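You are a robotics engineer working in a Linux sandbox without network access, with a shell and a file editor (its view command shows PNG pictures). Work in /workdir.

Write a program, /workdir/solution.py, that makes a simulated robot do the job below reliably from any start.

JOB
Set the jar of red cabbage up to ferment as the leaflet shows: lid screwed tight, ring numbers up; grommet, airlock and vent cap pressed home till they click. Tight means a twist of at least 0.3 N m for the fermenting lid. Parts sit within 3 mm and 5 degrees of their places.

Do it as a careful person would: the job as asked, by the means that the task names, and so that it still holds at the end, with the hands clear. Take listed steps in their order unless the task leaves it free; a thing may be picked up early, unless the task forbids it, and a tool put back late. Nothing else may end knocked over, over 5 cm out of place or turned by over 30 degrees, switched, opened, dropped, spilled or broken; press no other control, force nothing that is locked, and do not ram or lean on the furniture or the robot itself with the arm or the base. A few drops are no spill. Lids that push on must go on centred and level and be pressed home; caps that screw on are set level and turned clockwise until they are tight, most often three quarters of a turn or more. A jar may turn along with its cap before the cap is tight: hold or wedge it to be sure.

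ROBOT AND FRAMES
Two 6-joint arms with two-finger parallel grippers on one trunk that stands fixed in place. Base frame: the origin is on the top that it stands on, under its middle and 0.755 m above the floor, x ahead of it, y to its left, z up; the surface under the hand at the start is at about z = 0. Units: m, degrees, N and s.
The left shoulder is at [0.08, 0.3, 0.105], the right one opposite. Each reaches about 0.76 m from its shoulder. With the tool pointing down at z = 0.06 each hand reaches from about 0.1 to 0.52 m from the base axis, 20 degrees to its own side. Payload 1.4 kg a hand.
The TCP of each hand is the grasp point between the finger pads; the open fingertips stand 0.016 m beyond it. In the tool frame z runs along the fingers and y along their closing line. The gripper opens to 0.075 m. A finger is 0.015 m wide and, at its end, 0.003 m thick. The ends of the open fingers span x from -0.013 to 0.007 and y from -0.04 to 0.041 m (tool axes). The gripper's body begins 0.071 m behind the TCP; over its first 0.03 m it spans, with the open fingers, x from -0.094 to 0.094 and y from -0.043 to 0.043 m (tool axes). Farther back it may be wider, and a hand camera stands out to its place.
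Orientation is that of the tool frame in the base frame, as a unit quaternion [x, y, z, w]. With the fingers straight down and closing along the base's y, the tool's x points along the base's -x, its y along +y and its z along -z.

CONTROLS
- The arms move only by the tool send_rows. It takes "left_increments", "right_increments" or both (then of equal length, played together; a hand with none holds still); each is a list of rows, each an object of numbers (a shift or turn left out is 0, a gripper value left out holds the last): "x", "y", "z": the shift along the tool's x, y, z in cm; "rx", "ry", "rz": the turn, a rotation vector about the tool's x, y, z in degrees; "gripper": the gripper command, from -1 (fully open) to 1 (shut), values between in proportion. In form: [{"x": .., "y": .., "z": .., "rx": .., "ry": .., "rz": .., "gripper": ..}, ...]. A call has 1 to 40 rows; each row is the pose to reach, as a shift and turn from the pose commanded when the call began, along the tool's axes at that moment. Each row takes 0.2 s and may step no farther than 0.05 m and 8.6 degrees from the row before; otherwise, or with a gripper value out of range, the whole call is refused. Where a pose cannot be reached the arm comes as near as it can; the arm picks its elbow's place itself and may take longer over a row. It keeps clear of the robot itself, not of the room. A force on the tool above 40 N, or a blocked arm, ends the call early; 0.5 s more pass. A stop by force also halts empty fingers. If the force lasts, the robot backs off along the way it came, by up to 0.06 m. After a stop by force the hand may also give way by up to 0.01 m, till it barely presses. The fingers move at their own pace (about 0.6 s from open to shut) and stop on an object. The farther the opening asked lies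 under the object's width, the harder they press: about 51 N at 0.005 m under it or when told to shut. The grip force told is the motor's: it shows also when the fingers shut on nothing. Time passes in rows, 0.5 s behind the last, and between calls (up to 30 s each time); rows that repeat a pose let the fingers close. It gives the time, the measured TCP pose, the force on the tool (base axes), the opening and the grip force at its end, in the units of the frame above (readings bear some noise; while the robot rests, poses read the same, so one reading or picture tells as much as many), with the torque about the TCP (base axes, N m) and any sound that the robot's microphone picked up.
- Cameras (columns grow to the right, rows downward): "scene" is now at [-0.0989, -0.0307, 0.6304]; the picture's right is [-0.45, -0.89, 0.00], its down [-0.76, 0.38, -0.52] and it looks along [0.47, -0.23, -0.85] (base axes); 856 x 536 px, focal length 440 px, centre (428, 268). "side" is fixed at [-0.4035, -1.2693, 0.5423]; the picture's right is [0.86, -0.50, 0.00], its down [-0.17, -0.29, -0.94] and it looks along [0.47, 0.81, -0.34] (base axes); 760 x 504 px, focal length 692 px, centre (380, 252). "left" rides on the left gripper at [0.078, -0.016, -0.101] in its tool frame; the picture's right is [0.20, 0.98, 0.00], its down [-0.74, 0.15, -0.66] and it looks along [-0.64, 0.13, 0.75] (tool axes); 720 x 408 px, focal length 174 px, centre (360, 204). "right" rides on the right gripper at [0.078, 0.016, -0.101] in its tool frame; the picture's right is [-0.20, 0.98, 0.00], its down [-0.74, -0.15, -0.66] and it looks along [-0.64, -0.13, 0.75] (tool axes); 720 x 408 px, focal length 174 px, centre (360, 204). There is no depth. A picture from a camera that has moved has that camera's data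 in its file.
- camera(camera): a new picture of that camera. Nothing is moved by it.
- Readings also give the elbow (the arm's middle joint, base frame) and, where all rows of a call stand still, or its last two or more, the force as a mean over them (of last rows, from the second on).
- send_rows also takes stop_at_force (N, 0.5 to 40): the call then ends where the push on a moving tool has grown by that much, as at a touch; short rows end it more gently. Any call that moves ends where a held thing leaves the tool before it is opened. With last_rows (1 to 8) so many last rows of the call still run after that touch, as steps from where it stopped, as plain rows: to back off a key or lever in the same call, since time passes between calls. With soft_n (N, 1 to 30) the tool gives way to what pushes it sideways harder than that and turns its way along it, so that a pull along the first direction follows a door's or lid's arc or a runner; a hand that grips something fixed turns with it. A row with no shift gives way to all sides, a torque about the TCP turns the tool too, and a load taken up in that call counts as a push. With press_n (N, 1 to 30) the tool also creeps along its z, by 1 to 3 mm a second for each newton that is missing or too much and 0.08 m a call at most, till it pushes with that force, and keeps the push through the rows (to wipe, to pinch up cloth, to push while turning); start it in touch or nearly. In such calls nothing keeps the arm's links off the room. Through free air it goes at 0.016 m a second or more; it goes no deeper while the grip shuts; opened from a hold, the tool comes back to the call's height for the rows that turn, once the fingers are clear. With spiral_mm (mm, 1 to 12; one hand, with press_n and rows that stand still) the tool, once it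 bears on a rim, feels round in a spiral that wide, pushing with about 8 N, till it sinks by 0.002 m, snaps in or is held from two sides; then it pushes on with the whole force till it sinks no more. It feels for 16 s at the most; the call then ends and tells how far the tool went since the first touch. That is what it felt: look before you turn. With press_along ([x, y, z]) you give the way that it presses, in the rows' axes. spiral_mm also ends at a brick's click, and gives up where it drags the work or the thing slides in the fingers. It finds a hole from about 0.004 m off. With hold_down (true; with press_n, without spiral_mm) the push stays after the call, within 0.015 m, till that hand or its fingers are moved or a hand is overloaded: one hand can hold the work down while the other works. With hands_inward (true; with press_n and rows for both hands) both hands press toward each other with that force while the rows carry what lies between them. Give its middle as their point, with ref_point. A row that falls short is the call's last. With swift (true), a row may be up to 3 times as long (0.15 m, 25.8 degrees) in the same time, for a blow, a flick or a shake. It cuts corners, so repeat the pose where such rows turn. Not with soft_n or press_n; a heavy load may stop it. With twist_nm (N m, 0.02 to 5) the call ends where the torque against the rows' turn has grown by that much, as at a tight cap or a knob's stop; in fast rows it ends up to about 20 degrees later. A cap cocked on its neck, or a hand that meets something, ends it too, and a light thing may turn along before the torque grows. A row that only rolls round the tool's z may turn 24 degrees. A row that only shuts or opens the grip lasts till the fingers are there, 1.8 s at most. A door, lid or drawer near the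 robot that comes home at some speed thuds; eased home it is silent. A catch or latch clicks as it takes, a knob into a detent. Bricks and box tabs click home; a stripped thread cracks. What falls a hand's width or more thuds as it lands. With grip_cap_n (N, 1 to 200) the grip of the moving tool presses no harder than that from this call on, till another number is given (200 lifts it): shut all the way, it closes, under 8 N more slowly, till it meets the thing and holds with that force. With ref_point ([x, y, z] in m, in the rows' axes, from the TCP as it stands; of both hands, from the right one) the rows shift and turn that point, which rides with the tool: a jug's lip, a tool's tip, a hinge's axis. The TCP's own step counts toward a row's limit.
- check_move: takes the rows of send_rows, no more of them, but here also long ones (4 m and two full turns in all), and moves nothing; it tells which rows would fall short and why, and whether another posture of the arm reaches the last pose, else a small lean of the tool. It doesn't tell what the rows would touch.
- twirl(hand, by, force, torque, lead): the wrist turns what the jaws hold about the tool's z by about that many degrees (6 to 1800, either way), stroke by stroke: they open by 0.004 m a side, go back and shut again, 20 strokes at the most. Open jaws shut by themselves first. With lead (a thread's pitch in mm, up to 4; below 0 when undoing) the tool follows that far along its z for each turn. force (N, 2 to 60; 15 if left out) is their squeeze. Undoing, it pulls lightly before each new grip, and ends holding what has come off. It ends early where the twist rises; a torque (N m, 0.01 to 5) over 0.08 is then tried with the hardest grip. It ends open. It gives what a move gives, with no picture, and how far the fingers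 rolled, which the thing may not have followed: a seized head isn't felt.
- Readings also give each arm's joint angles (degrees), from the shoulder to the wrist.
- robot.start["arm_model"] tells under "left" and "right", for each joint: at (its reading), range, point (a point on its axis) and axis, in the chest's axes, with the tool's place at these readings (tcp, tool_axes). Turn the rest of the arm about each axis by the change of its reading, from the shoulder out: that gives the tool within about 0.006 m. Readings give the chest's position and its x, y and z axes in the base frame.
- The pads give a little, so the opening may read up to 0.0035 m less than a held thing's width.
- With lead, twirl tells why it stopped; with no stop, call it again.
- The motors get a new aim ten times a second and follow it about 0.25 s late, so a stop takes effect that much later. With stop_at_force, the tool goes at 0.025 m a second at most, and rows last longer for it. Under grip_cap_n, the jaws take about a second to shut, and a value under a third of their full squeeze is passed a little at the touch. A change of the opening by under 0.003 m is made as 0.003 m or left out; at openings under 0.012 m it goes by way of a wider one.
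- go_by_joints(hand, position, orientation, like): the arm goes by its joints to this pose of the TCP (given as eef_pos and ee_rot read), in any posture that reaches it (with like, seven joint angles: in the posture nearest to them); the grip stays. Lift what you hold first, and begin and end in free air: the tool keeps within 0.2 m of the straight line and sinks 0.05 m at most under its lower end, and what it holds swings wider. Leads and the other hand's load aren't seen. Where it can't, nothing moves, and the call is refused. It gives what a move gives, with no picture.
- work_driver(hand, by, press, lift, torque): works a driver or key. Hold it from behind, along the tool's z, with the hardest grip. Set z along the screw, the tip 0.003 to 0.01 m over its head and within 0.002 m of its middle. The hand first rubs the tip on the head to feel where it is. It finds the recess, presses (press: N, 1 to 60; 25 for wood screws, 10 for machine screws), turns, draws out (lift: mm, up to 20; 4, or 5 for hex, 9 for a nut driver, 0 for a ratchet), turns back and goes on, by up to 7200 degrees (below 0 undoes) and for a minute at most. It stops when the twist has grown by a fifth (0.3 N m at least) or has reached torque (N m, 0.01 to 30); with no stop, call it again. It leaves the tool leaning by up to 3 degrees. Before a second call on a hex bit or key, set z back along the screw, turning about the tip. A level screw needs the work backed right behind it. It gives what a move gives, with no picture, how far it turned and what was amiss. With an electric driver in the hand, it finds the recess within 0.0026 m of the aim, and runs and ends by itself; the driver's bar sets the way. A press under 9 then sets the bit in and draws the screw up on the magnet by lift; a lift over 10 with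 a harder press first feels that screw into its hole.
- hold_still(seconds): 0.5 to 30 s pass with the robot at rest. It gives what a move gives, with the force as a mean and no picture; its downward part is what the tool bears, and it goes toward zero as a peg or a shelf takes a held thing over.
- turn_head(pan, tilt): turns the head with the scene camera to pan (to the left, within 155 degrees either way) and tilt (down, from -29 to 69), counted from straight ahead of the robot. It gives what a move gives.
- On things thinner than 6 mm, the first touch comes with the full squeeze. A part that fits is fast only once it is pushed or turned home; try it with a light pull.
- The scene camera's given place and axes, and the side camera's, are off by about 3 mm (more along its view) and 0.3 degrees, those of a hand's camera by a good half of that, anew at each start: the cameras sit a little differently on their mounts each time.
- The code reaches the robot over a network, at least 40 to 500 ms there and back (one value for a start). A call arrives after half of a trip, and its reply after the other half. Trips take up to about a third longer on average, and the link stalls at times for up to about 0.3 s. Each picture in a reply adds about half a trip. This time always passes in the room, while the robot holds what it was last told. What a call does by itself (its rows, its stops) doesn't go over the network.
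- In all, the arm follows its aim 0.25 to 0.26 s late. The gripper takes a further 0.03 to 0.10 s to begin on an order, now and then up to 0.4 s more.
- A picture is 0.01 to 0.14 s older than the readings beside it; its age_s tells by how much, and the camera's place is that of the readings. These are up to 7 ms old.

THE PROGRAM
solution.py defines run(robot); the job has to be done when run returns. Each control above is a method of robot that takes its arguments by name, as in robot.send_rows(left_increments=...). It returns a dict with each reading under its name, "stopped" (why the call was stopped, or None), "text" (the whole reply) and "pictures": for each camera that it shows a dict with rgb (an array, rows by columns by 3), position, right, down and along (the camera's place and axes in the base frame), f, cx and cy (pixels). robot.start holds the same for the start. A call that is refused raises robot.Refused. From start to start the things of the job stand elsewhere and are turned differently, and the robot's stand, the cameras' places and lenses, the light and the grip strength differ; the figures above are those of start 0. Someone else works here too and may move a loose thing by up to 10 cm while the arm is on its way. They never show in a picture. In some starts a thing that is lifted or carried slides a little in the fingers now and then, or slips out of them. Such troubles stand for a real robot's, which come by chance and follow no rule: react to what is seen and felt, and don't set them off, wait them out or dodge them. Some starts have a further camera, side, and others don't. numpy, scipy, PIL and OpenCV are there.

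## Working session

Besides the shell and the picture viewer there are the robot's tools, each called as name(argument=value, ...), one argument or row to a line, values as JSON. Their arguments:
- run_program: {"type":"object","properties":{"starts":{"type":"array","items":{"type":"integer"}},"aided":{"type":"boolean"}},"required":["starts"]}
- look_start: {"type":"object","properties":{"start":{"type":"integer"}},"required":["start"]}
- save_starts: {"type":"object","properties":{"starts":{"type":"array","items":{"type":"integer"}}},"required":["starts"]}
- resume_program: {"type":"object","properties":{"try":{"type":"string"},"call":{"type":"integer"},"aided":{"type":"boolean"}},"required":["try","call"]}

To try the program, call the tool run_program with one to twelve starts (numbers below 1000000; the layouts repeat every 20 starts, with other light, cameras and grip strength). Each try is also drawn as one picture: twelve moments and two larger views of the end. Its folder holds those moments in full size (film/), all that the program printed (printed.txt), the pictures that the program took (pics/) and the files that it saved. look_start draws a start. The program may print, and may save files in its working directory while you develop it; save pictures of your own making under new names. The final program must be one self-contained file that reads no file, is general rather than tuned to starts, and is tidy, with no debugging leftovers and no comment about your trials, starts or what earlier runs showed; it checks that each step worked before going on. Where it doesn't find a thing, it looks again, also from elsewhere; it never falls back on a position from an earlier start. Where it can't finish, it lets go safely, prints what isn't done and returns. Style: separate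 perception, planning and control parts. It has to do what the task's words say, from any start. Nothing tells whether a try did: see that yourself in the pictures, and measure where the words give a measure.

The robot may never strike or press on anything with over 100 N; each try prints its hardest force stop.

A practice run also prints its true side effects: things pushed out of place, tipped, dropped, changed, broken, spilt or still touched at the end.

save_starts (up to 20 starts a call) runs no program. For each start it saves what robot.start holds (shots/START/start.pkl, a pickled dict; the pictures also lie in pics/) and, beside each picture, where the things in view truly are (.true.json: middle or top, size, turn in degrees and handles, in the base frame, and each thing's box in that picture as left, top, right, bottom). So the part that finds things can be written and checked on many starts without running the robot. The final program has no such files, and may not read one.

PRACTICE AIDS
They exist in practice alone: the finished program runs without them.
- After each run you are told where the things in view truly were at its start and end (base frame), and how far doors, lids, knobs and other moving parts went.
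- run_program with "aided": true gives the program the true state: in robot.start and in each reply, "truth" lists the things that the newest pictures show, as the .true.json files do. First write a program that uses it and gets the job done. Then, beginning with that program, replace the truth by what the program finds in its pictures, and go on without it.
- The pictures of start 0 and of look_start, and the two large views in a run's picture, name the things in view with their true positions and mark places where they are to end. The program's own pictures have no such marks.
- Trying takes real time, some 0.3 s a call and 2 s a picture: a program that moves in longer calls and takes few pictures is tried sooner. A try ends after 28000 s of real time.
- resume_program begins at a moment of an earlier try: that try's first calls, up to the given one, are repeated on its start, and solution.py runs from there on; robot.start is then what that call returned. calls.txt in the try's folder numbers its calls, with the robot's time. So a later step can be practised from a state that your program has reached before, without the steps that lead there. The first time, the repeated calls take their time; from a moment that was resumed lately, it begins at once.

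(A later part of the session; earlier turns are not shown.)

```bash
cd /workdir && ls && wc -l src/*.py && cat dev/build.sh
```

```text
__pycache__
dev
kin0.py
kin1.py
pics
runs
shots
solution.py
src
start0
v
   171 src/p0_geometry.py
   156 src/p1_things.py
   118 src/p1_z_parts.py
   240 src/p2_robot.py
   266 src/p3_views.py
   450 src/p4_parts.py
   462 src/p5_plan.py
   198 src/p6_control.py
   816 src/p7_job.py
  2877 total
#!/bin/bash
# build.sh [extra files]: concatenates src + extras into solution.py
cd /workdir; cat src/p*.py "$@" > solution.py; python3 -m py_compile solution.py && wc -l solution.py
```

```bash
cd /workdir && cat src/p0_geometry.py src/p1_things.py src/p1_z_parts.py
```

```text
"""Sets a jar of red cabbage up to ferment, in the order of its leaflet.

The file has five parts: geometry, models (of the things and the robot), perception, planning
and control. The job itself is put together from them at the end.

Lengths are in metres and angles in radians, except in tables marked mm. The world frame has its
origin on the table under the middle of the board, x across the board and z up.
"""
import copy
import functools
import itertools

import cv2
import numpy as np
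from scipy.linalg import block_diag
from scipy.sparse.csgraph import dijkstra
from scipy.spatial import ConvexHull
from scipy.spatial.transform import Rotation

# ======================================================================================
# Geometry
# ======================================================================================

MM = 1e-3
DEG = np.pi / 180
UP = np.array([0.0, 0.0, 1.0])
X, Y, Z = 0, 1, 2
TURNS = np.arange(72) * 5 * DEG


def norm(v):
    return np.linalg.norm(v, axis=-1)


def unit(v):
    return v / (norm(v)[..., None] + 1e-12)


def dot(a, b):
    return (a * b).sum(-1)


def angle_between(a, b):
    return np.arccos(np.clip(dot(unit(a), unit(b)), -1, 1))


def pose(place=(0, 0, 0), axes=np.eye(3)):
    """4 x 4 pose(s) from a place and a rotation matrix."""
    place, axes = np.asarray(place, float), np.asarray(axes, float)
    out = np.zeros(np.broadcast_shapes(place.shape[:-1], axes.shape[:-2]) + (4, 4))
    out[..., :3, :3], out[..., :3, 3], out[..., 3, 3] = axes, place, 1
    return out


def turn(axis, angle):
    """Pose(s) of a turn about the X, Y or Z axis."""
    i, j = (axis + 1) % 3, (axis + 2) % 3
    out = np.zeros(np.shape(angle) + (4, 4))
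    out[..., axis, axis] = out[..., 3, 3] = 1
    out[..., i, i] = out[..., j, j] = np.cos(angle)
    out[..., j, i] = np.sin(angle)
    out[..., i, j] = -out[..., j, i]
    return out


def inverse(T):
    axes = np.swapaxes(T[..., :3, :3], -1, -2)
    return pose(-(axes @ T[..., :3, 3:])[..., 0], axes)


def apply(T, points):
    """Points (n x 3) carried by one pose or by each of many."""
    return np.asarray(points, float) @ np.swapaxes(T[..., :3, :3], -1, -2) + T[..., None, :3, 3]


def spin(vector):
    """Rotation matrix of a rotation vector."""
    return cv2.Rodrigues(np.asarray(vector, float))[0]


def spin_vector(axes):
    return Rotation.from_matrix(axes).as_rotvec()


def nudged(T, step):
    """A pose shifted by step[:3] and turned about its own origin by step[3:], in world axes."""
    return pose(T[:3, 3] + step[:3], spin(step[3:]) @ T[:3, :3])


def difference(A, B):
    """The step that nudges pose B to pose A."""
    return np.r_[A[:3, 3] - B[:3, 3], spin_vector(A[:3, :3] @ B[:3, :3].T)]


def carried(lever):
    """The matrix that turns a step of a body into the step of a frame that rides on it, a lever away."""
    rates = np.eye(6)
    rates[:3, 3:] = np.cross(lever, np.eye(3))
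    return rates


def in_axes_of(T):
    """The matrix that turns a step along a pose's own axes into one along the world's."""
    return np.kron(np.eye(2), T[:3, :3])


def along_axis(place, axis):
    """A pose whose z is the given axis and whose y is level."""
    axis = unit(np.asarray(axis, float))
    side = np.cross(UP, axis)
    side = unit(side) if norm(side) > 1e-6 else np.array([0.0, 1.0, 0.0])
    return pose(place, np.c_[np.cross(side, axis), side, axis])


def grid(*values):
    """Every combination of the values, as one flat array for each."""
    return [a.ravel() for a in np.meshgrid(*values, indexing="ij")]


def circle(radius, spacing):
    """Angles that divide a circle into arcs of about a length."""
    return np.linspace(0, 2 * np.pi, max(14, int(2 * np.pi * radius / spacing)), endpoint=False)


def spread_of(place, tilt):
    """The covariance of a pose from the spread of its place and of its tilt."""
    return np.diag(np.r_[np.broadcast_to(place, 3), np.broadcast_to(tilt, 3)] ** 2)


def robust_weight(residual, scale):
    return 1 / (1 + (residual / scale) ** 2) ** 2


class Block:
    """A convex body, kept as its corners and the planes that bound it."""

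    def __init__(self, corners, planes=None):
        self.corners = np.asarray(corners, float)
        if planes is None:
            planes = np.unique(np.round(ConvexHull(self.corners).equations, 6), axis=0)
        self.planes = planes

    @classmethod
    def box(cls, xs, ys, zs):
        """From its spans in mm."""
        return cls(np.transpose(grid(xs, ys, zs)) * MM)

    @classmethod
    def drum(cls, x, y, radius, zs):
        """An upright cylinder, in mm."""
        around, z = grid(np.arange(10) * np.pi / 5, zs)
        return cls(np.c_[x + radius * np.cos(around), y + radius * np.sin(around), z] * MM)

    def moved(self, T):
        return Block(apply(T, self.corners), self.planes @ inverse(T))

    def grown(self, margin):
        return Block(self.corners, self.planes - (0, 0, 0, margin))

    def distance(self, points):
        """How far points lie outside; near the corners it errs on the short side."""
        return (points @ self.planes[:, :3].T + self.planes[:, 3]).max(-1)

    def hides(self, eye, points):
        """Which points lie behind the body as seen from the eye."""
        height = self.planes[:, :3] @ eye + self.planes[:, 3]
        rate = (points - eye) @ self.planes[:, :3].T
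        crossing = -height / np.where(np.abs(rate) < 1e-12, 1e-12, rate)
        enter = np.where(rate < 0, crossing, 0).max(-1)
        leave = np.where(rate < 0, 1, crossing).min(-1)
        return enter < leave


# ======================================================================================
# Models: the board and what is fixed to it
# ======================================================================================

BOARD_HALF = np.array([120, 310]) * MM
BOARD_TOP = 12 * MM
BOARD_COLOUR = np.array([110.0, 122.0, 106.0])
JAR_RIM = 136 * MM
WORK_AREA = np.array([330, 640]) * MM
LEAFLET_FACE = np.array([(266.8, -140, 3.3), (266.8, 280.4, 3.3), (418.1, 280.4, 265.6), (418.1, -140, 265.6)]) * MM

BOARD = Block.box((-120, 120), (-310, 310), (-10, 12))
HOLDER = Block.box((-56, 56), (-56, 56), (0, 38))
CABBAGE = Block.box((-44, 44), (-44, 44), (12, 86))
GLASS = Block.drum(0, 0, 50, (80, 138))
SOCKETS = [Block.drum(50, -120, 17, (0, 32)), Block.drum(-69, -201, 15, (0, 20))]
BACKDROP = [Block.box((258, 700), (-900, 900), (0, 130)), Block.box((300, 700), (-900, 900), (0, 450))]
SCREENS = [BOARD.grown(-2 * MM), Block(np.r_[LEAFLET_FACE, LEAFLET_FACE + (0.1, 0, 0)])]


def ground(points, inset=0.0):
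    """The height of board or table under some points."""
    inside = (BOARD_HALF - np.abs(points[..., :2])).min(-1) - inset
    return BOARD_TOP * np.clip(inside / (1.5 * MM), 0, 1)


def board_edges(eye):
    """Lines (from, to, side on which it is darker) that can be seen from the eye whatever the
    stage of the job: the outlines of board, holder and leaflet."""
    lines = []
    for k, sign in zip(*grid((X, Y), (-1, 1))):
        out, run = np.eye(3)[k] * sign, np.eye(3)[1 - k]
        if eye @ out > BOARD_HALF[k]:
            middle, dark = out * (BOARD_HALF[k] - 0.4 * MM) + 11.2 * MM * UP, out - UP
        else:
            middle = out * (BOARD_HALF[k] - 2.4 * MM) + 10 * MM * UP
            dark = unit(np.cross(eye - middle, run))
            dark *= np.sign(dark @ out)
            middle += 2 * MM * dark
        lines.append((middle - run * BOARD_HALF[1 - k], middle + run * BOARD_HALF[1 - k], dark))
        if eye @ out > 70 * MM:
            middle = (55.6 * out + 36.6 * UP) * MM
            lines.append((middle - run * 52 * MM, middle + run * 52 * MM, out - UP))
    for a, b in zip(LEAFLET_FACE, np.roll(LEAFLET_FACE, -1, 0)):
        lines.append((a, b, unit(a + b - 2 * LEAFLET_FACE.mean(0))))
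    return lines


# ======================================================================================
# Models: the parts
# ======================================================================================

class Shape:
    """A solid of revolution, given by its section (radius, height in mm; anticlockwise).
    Its frame lies on its axis at half its height, with z toward the end that is to be on top."""

    def __init__(self, section):
        section = np.array(section, float) * MM
        self.radius, self.height = section.max(0)
        self.section = section - (0, self.height / 2)
        self.reach = norm(self.section).max()
        self.normals = unit(np.roll(self.section, -1, 0) - self.section)[:, ::-1] * (1, -1)
        self.cell = 0.25 * MM
        self.filled = np.zeros((int(self.radius / self.cell) + 3, int(self.height / self.cell) + 5), np.uint8)
        cv2.fillPoly(self.filled, [np.round(section[:, ::-1] / self.cell + (2, 0)).astype(np.int32)], 1)
        self.outlines = {}
        around, k = grid(np.arange(12) * np.pi / 6, np.flatnonzero(section[:, 0] > 0))
        self.corners = self.revolve(self.section[k], around)
        self.spacing = np.clip(self.reach / 11, 1.2 * MM, 3.5 * MM)
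        rings = np.concatenate([np.linspace(a, b, int(norm(b - a) / self.spacing) + 1, endpoint=False)
                                for a, b in zip(self.section, np.roll(self.section, -1, 0))])
        self.surface = np.concatenate([self.revolve(ring, circle(ring[0], self.spacing)) for ring in rings])
        radii, heights = np.nonzero(self.filled)
        self.centre_of_mass = UP * ((np.average(heights, weights=radii) - 2) * self.cell - self.height / 2)

    @staticmethod
    def revolve(in_section, around):
        radius, height = np.moveaxis(np.asarray(in_section), -1, 0)
        return np.stack(np.broadcast_arrays(radius * np.cos(around), radius * np.sin(around), height), -1)

    def contains(self, points):
        i = np.minimum(norm(points[..., :2]) / self.cell + 0.5, self.filled.shape[0] - 1).astype(int)
        j = np.clip((points[..., 2] + self.height / 2) / self.cell + 2.5, 0, self.filled.shape[1] - 1).astype(int)
        return self.filled[i, j] > 0

    def distance(self, points):
        """How far points (in the shape's frame) lie outside the solid."""
        flat = np.stack([norm(points[..., :2]), points[..., 2]], -1)[..., None, :] - self.section
        sides = np.roll(self.section, -1, 0) - self.section
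        share = np.clip(dot(flat, sides) / dot(sides, sides), 0, 1)
        return norm(flat - share[..., None] * sides).min(-1) * np.where(self.contains(points), -1, 1)

    def outline(self, T, eye):
        """The edges that show from the eye when the shape has pose T: their points, runs and outward
        directions in the world, and which of them lie against the background."""
        local = apply(inverse(T), [eye])[0]
        key = (round(np.arctan2(local[2], norm(local[:2])) / (2 * DEG)), round(np.log(norm(local)) / 0.15))
        if key not in self.outlines:
            self.outlines[key] = self.trace(self.revolve(
                np.exp(key[1] * 0.15) * np.array([np.cos(key[0] * 2 * DEG), np.sin(key[0] * 2 * DEG)]), 0))
        points, runs, outs, outer = self.outlines[key]
        T = T @ turn(Z, np.arctan2(local[1], local[0]))
        return apply(T, points), runs @ T[:3, :3].T, outs @ T[:3, :3].T, outer

    def trace(self, eye):
        """Rims and flanks as seen from an eye in the shape's x-z plane."""
        found = []
        for i, (corner, normal) in enumerate(zip(self.section, self.normals)):
            before, after = self.normals[i - 1], self.section[(i + 1) % len(self.section)]
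            if corner[0] > 0 and before[0] * normal[1] - before[1] * normal[0] > 0:
                around = circle(corner[0], self.spacing)
                points = self.revolve(corner, around)
                faces = sum(dot(self.revolve(n, around), eye - points) > 0 for n in (before, normal))
                sharp = (faces == 1) | ((faces == 2) & (before @ normal < 0.5))
                found.append([a[sharp] for a in (points, self.revolve((1, 0), around + np.pi / 2),
                                                 self.revolve(unit(before + normal), around), faces == 1)])
            grazing = (normal @ corner - normal[1] * eye[2]) / (normal[0] * eye[0] + 1e-12)
            if normal[0] > 0.05 and abs(grazing) < 1:
                count = max(1, int(norm(after - corner) / self.spacing))
                share, around = grid((np.arange(count) + 0.5) / count, np.arccos(grazing) * np.array([-1, 1]))
                found.append([self.revolve(corner + share[:, None] * (after - corner), around),
                              self.revolve(unit(after - corner), around), self.revolve(normal, around), share > 0])
        points, runs, outs, rims = (np.concatenate(column) for column in zip(*found))
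        rays = unit(eye - points)[:, None] * np.arange(0, 2 * self.reach, 0.8 * MM)[:, None]
        hidden = self.contains((points + 0.6 * MM * outs)[:, None] + rays).any(1)
        outer = rims & ~self.contains((points + 1.5 * MM * outs)[:, None] - rays).any(1)
        return [a[~hidden] for a in (points, runs, outs, outer)]


class Solid:
    """A shape at a pose; it serves wherever a Block does."""

    def __init__(self, shape, T):
        self.shape, self.T = shape, T
        self.corners = apply(T, shape.corners)

    def moved(self, T):
        return Solid(self.shape, T @ self.T)

    def distance(self, points):
        local = apply(inverse(self.T), points)
        distance = norm(local) - self.shape.reach
        near = distance < 30 * MM
        distance[near] = self.shape.distance(local[near])
        return distance

    def hides(self, eye, points):
        eye, points = apply(inverse(self.T), [eye])[0], apply(inverse(self.T), points)
        rays, reach = unit(points - eye), self.shape.reach
        near = norm(np.cross(rays, eye)) < reach
        lengths = -dot(rays[near], eye)[:, None] + np.arange(-reach, reach, 1 * MM)
        inside = self.shape.contains(eye + rays[near, None] * lengths[..., None])
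        near[near] = (inside & (lengths < norm(points[near] - eye)[:, None])).any(1)
        return near


class Colour:
    """A range of colours: middle and spread of log(red/green), log(blue/green) and log(brightness),
    and how the first two drift with the third."""

    def __init__(self, middle, spread, drift):
        self.middle = np.float32(middle)
        self.whiten = np.float32(np.array([(1, 0, 0), (0, 1, 0), (-drift[0], -drift[1], 1)]) / spread)

    @staticmethod
    def of(rgb):
        red, green, blue = np.moveaxis(np.maximum(rgb, 0) + 6, -1, 0)
        return np.log(np.stack([red / green, blue / green, (red + green + blue) / 360], -1))

    def misfit(self, colours):
        return np.square((colours - self.middle) @ self.whiten) @ np.ones(3, np.float32)


GROUNDS = (Colour((-0.09, -0.16, -0.3), (0.022, 0.03, 0.35), (-0.06, 0.11)),
           Colour((0.43, -0.35, -0.95), (0.1, 0.11, 0.4), (-0.2, 0.12)))


class Part:
    """What is known of a part beforehand. `rests` are the tilts of its axis (degrees) at which it can
    lie still, each with a handicap for being unusual. `waists` are the stretches by which it can be
    carried (width, from and to; in mm). Its weight is in newtons."""

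    def __init__(self, name, section, colour, rests, waists, weight=0.1):
        self.name, self.shape, self.colour, self.weight = name, Shape(section), colour, weight
        self.rests = {tilt * DEG: handicap for tilt, handicap in rests.items()}
        self.waists = np.array(waists) * MM


PLATE = Part("press plate", [(0, 0), (35.1, 0), (35.1, 2.6), (6.2, 2.6), (6.2, 42), (0, 42)],
             Colour((-0.41, -0.72, -0.5), (0.065, 0.11, 0.4), (0.08, 0.34)),
             {0: 0, 126: 0.05}, [(12.4, 22, 40)])
WEIGHT = Part("stoneware weight", [(7.1, 0), (33, 0), (33, 12.5), (12.9, 12.5), (12.9, 31), (7.1, 31)],
              Colour((0.115, -0.325, -0.15), (0.03, 0.036, 0.35), (-0.06, 0.14)),
              {0: 0, 90: 0.08, 137: 0.05, 180: 0.08}, [(25.8, 17, 29), (66, 2, 11)], 1.1)
LID = Part("fermenting lid", [(7.2, 16), (41.5, 16), (41.5, 0), (44.9, 0), (44.9, 19), (21.5, 19), (21.5, 37.7),
                              (15.8, 37.7), (15.8, 49), (7.2, 49)],
           Colour((0.04, -0.12, 0.05), (0.027, 0.032, 0.33), (-0.06, 0.11)),
           {0: 0, 141: 0.05, 180: 0.08}, [(45, 23, 37), (31.6, 39, 48)], 0.35)
RING = Part("day counter ring", [(16.55, 0), (25.9, 0), (25.9, 10), (16.55, 10)],
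            Colour((-0.39, 0.35, -0.6), (0.13, 0.11, 0.55), (0.21, -0.12)), {0: 0, 90: 0.12}, [(51.8, 0, 10)])
GROMMET = Part("grommet", [(4.6, 0), (6.2, 0), (6.2, 9.5), (11.6, 9.5), (11.6, 17), (4.6, 17)],
               Colour((0.05, -0.085, -1.6), (0.05, 0.055, 0.38), (-0.04, 0.04)),
               {0: 0, 60: 0.06, 90: 0.03, 180: 0.06}, [(23.2, 9.5, 17), (12.4, 0, 7)])
AIRLOCK = Part("airlock", [(0, 0), (2.3, 0), (3.9, 2.7), (3.9, 14.8), (8.2, 14.8), (8.2, 19.4), (15, 26.2), (15, 77),
                           (14, 77), (14, 30), (0, 30)],
               Colour((-0.04, -0.05, 0.3), (0.03, 0.027, 0.24), (-0.03, 0.06)),
               {90: 0, 180: 0.08}, [(30, 28, 74), (7.8, 2, 9)])
FLOAT = Part("airlock float", [(0, 26.5), (7.4, 26.5), (7.4, 0), (9.8, 0), (9.8, 28), (0, 28)],
             Colour((0.245, -1.25, -0.35), (0.055, 0.25, 0.45), (-0.04, 0.16)), {0: 0, 90: 0.03}, [(19.8, 3, 25)])
CAP = Part("vent cap", [(0, 8), (16.5, 8), (16.5, 0), (19.1, 0), (19.1, 11), (0, 11)],
           Colour((1.0, -0.2, -0.65), (0.22, 0.07, 0.5), (-0.11, 0.14)), {0: 0, 90: 0.12, 180: 0.08}, [(38.2, 0, 11)])
PARTS = (PLATE, RING, CAP, FLOAT, WEIGHT, LID, AIRLOCK, GROMMET)
ROLLERS = (GROMMET, AIRLOCK, FLOAT)
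JAR = Part("jar", [(38.1, 0), (39.6, 0), (39.6, 2.2), (38.1, 2.2)],
           Colour((0.02, -0.09, 0.15), (0.07, 0.05, 0.3), (0, 0.05)), {}, [])
JAR_WALL = Solid(Shape([(37.5, 0), (54, 0), (54, 30), (41, 38), (40, 52), (37.5, 52)]), pose((0, 0, 111 * MM)))


class Step:
    """How a part is held and where it goes. Lengths are given in mm.

    `width` is the part's where it is gripped, with the fingertips one of the heights `tips` over its
    foot, and `crown` the opening at which both fingertips bear on its top. `entry` and `seat` are the
    heights of its foot over the foot of its base where the two begin to overlap and where it is home.
    `bore` is the radius on which they fit, below zero if the part goes into its base and not over
    it, and `play` the gap between them.
    """

    def __init__(self, part, base, finish, width, tips, crown, leans, squeeze, entry, seat, bore, play):
        self.part, self.base, self.finish = part, base, finish
        self.tips, self.leans, self.squeeze = np.array(tips) * MM, np.array(leans) * DEG, squeeze
        self.width, self.crown, self.entry, self.seat = np.array([width, crown, entry, seat]) * MM
        self.bore, self.play = bore * MM, play * MM

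    def goal(self, base_pose, height):
        """The part's pose with its foot at a height over the foot of its base."""
        return base_pose @ pose((0, 0, height + (self.part.shape.height - self.base.shape.height) / 2))

    def offset(self, base_pose, part_pose):
        """Where the part's foot is, in the axes of its base and from the foot of that."""
        foot = apply(inverse(base_pose) @ part_pose, [(0, 0, -self.part.shape.height / 2)])[0]
        return foot + (0, 0, self.base.shape.height / 2)

    def engaged(self, base_pose, part_pose):
        """Whether the part has gone into its base, or over it."""
        offset = self.offset(base_pose, part_pose)
        depth = self.entry - offset[Z]
        return (3 * MM < depth < self.entry - self.seat + 8 * MM and norm(offset[:2]) < self.play + 4 * MM + 0.2 * depth
                and angle_between(base_pose[:3, Z], part_pose[:3, Z]) < 20 * DEG)


STEEP, MIDDLING, SLOPING = (15, 8, 22, 0, 30), (18, 12, 25, 6, 32), (30, 24, 36, 18, 44)
SIDEWAYS = (75, 65, 85, 55, 95, 110, -75, -65, -85, -55, -95, -110)
LEAFLET = (
    #    part    base     finish   width tips          crown leans             squeeze entry seat  bore   play
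    Step(PLATE,   JAR,     "loose", 12.4, [24],         0,  STEEP,               30, 2.2, -42.5, -35.1, 2.4),
    Step(WEIGHT,  PLATE,   "loose", 25.8, [16],         17, STEEP,               50, 42,  3.2,   7.1,   0.9),
    Step(LID,     JAR,     "screw", 45.0, [22],         20, STEEP,               50, 2.2, -13.6, 41.5,  1.2),
    Step(RING,    LID,     "set",   51.8, [2],          39, MIDDLING,            25, 49,  37.7,  16.5,  0.8),
    Step(GROMMET, LID,     "click", 23.2, [10.5],       13, MIDDLING + SIDEWAYS, 5,  49,  41,    -6.2,  1.0),
    Step(AIRLOCK, GROMMET, "click", 30.0, [42, 54, 32], 26, SIDEWAYS,            50, 17,  2.2,   -3.9,  2.0),
    Step(FLOAT,   AIRLOCK, "drop",  19.8, [16],         0,  SLOPING + SIDEWAYS,  15, 77,  33.5,  -9.9,  3.1),
    Step(CAP,     AIRLOCK, "click", 38.2, [2],          13, SLOPING,             25, 77,  69,    16.5,  1.2),
)
STEP_OF = {step.part: step for step in LEAFLET}


def home(part):
    """The pose at which a part is to end."""
    if part is JAR:
        return pose((0, 0, JAR_RIM))
    return STEP_OF[part].goal(home(STEP_OF[part].base), STEP_OF[part].seat)
```

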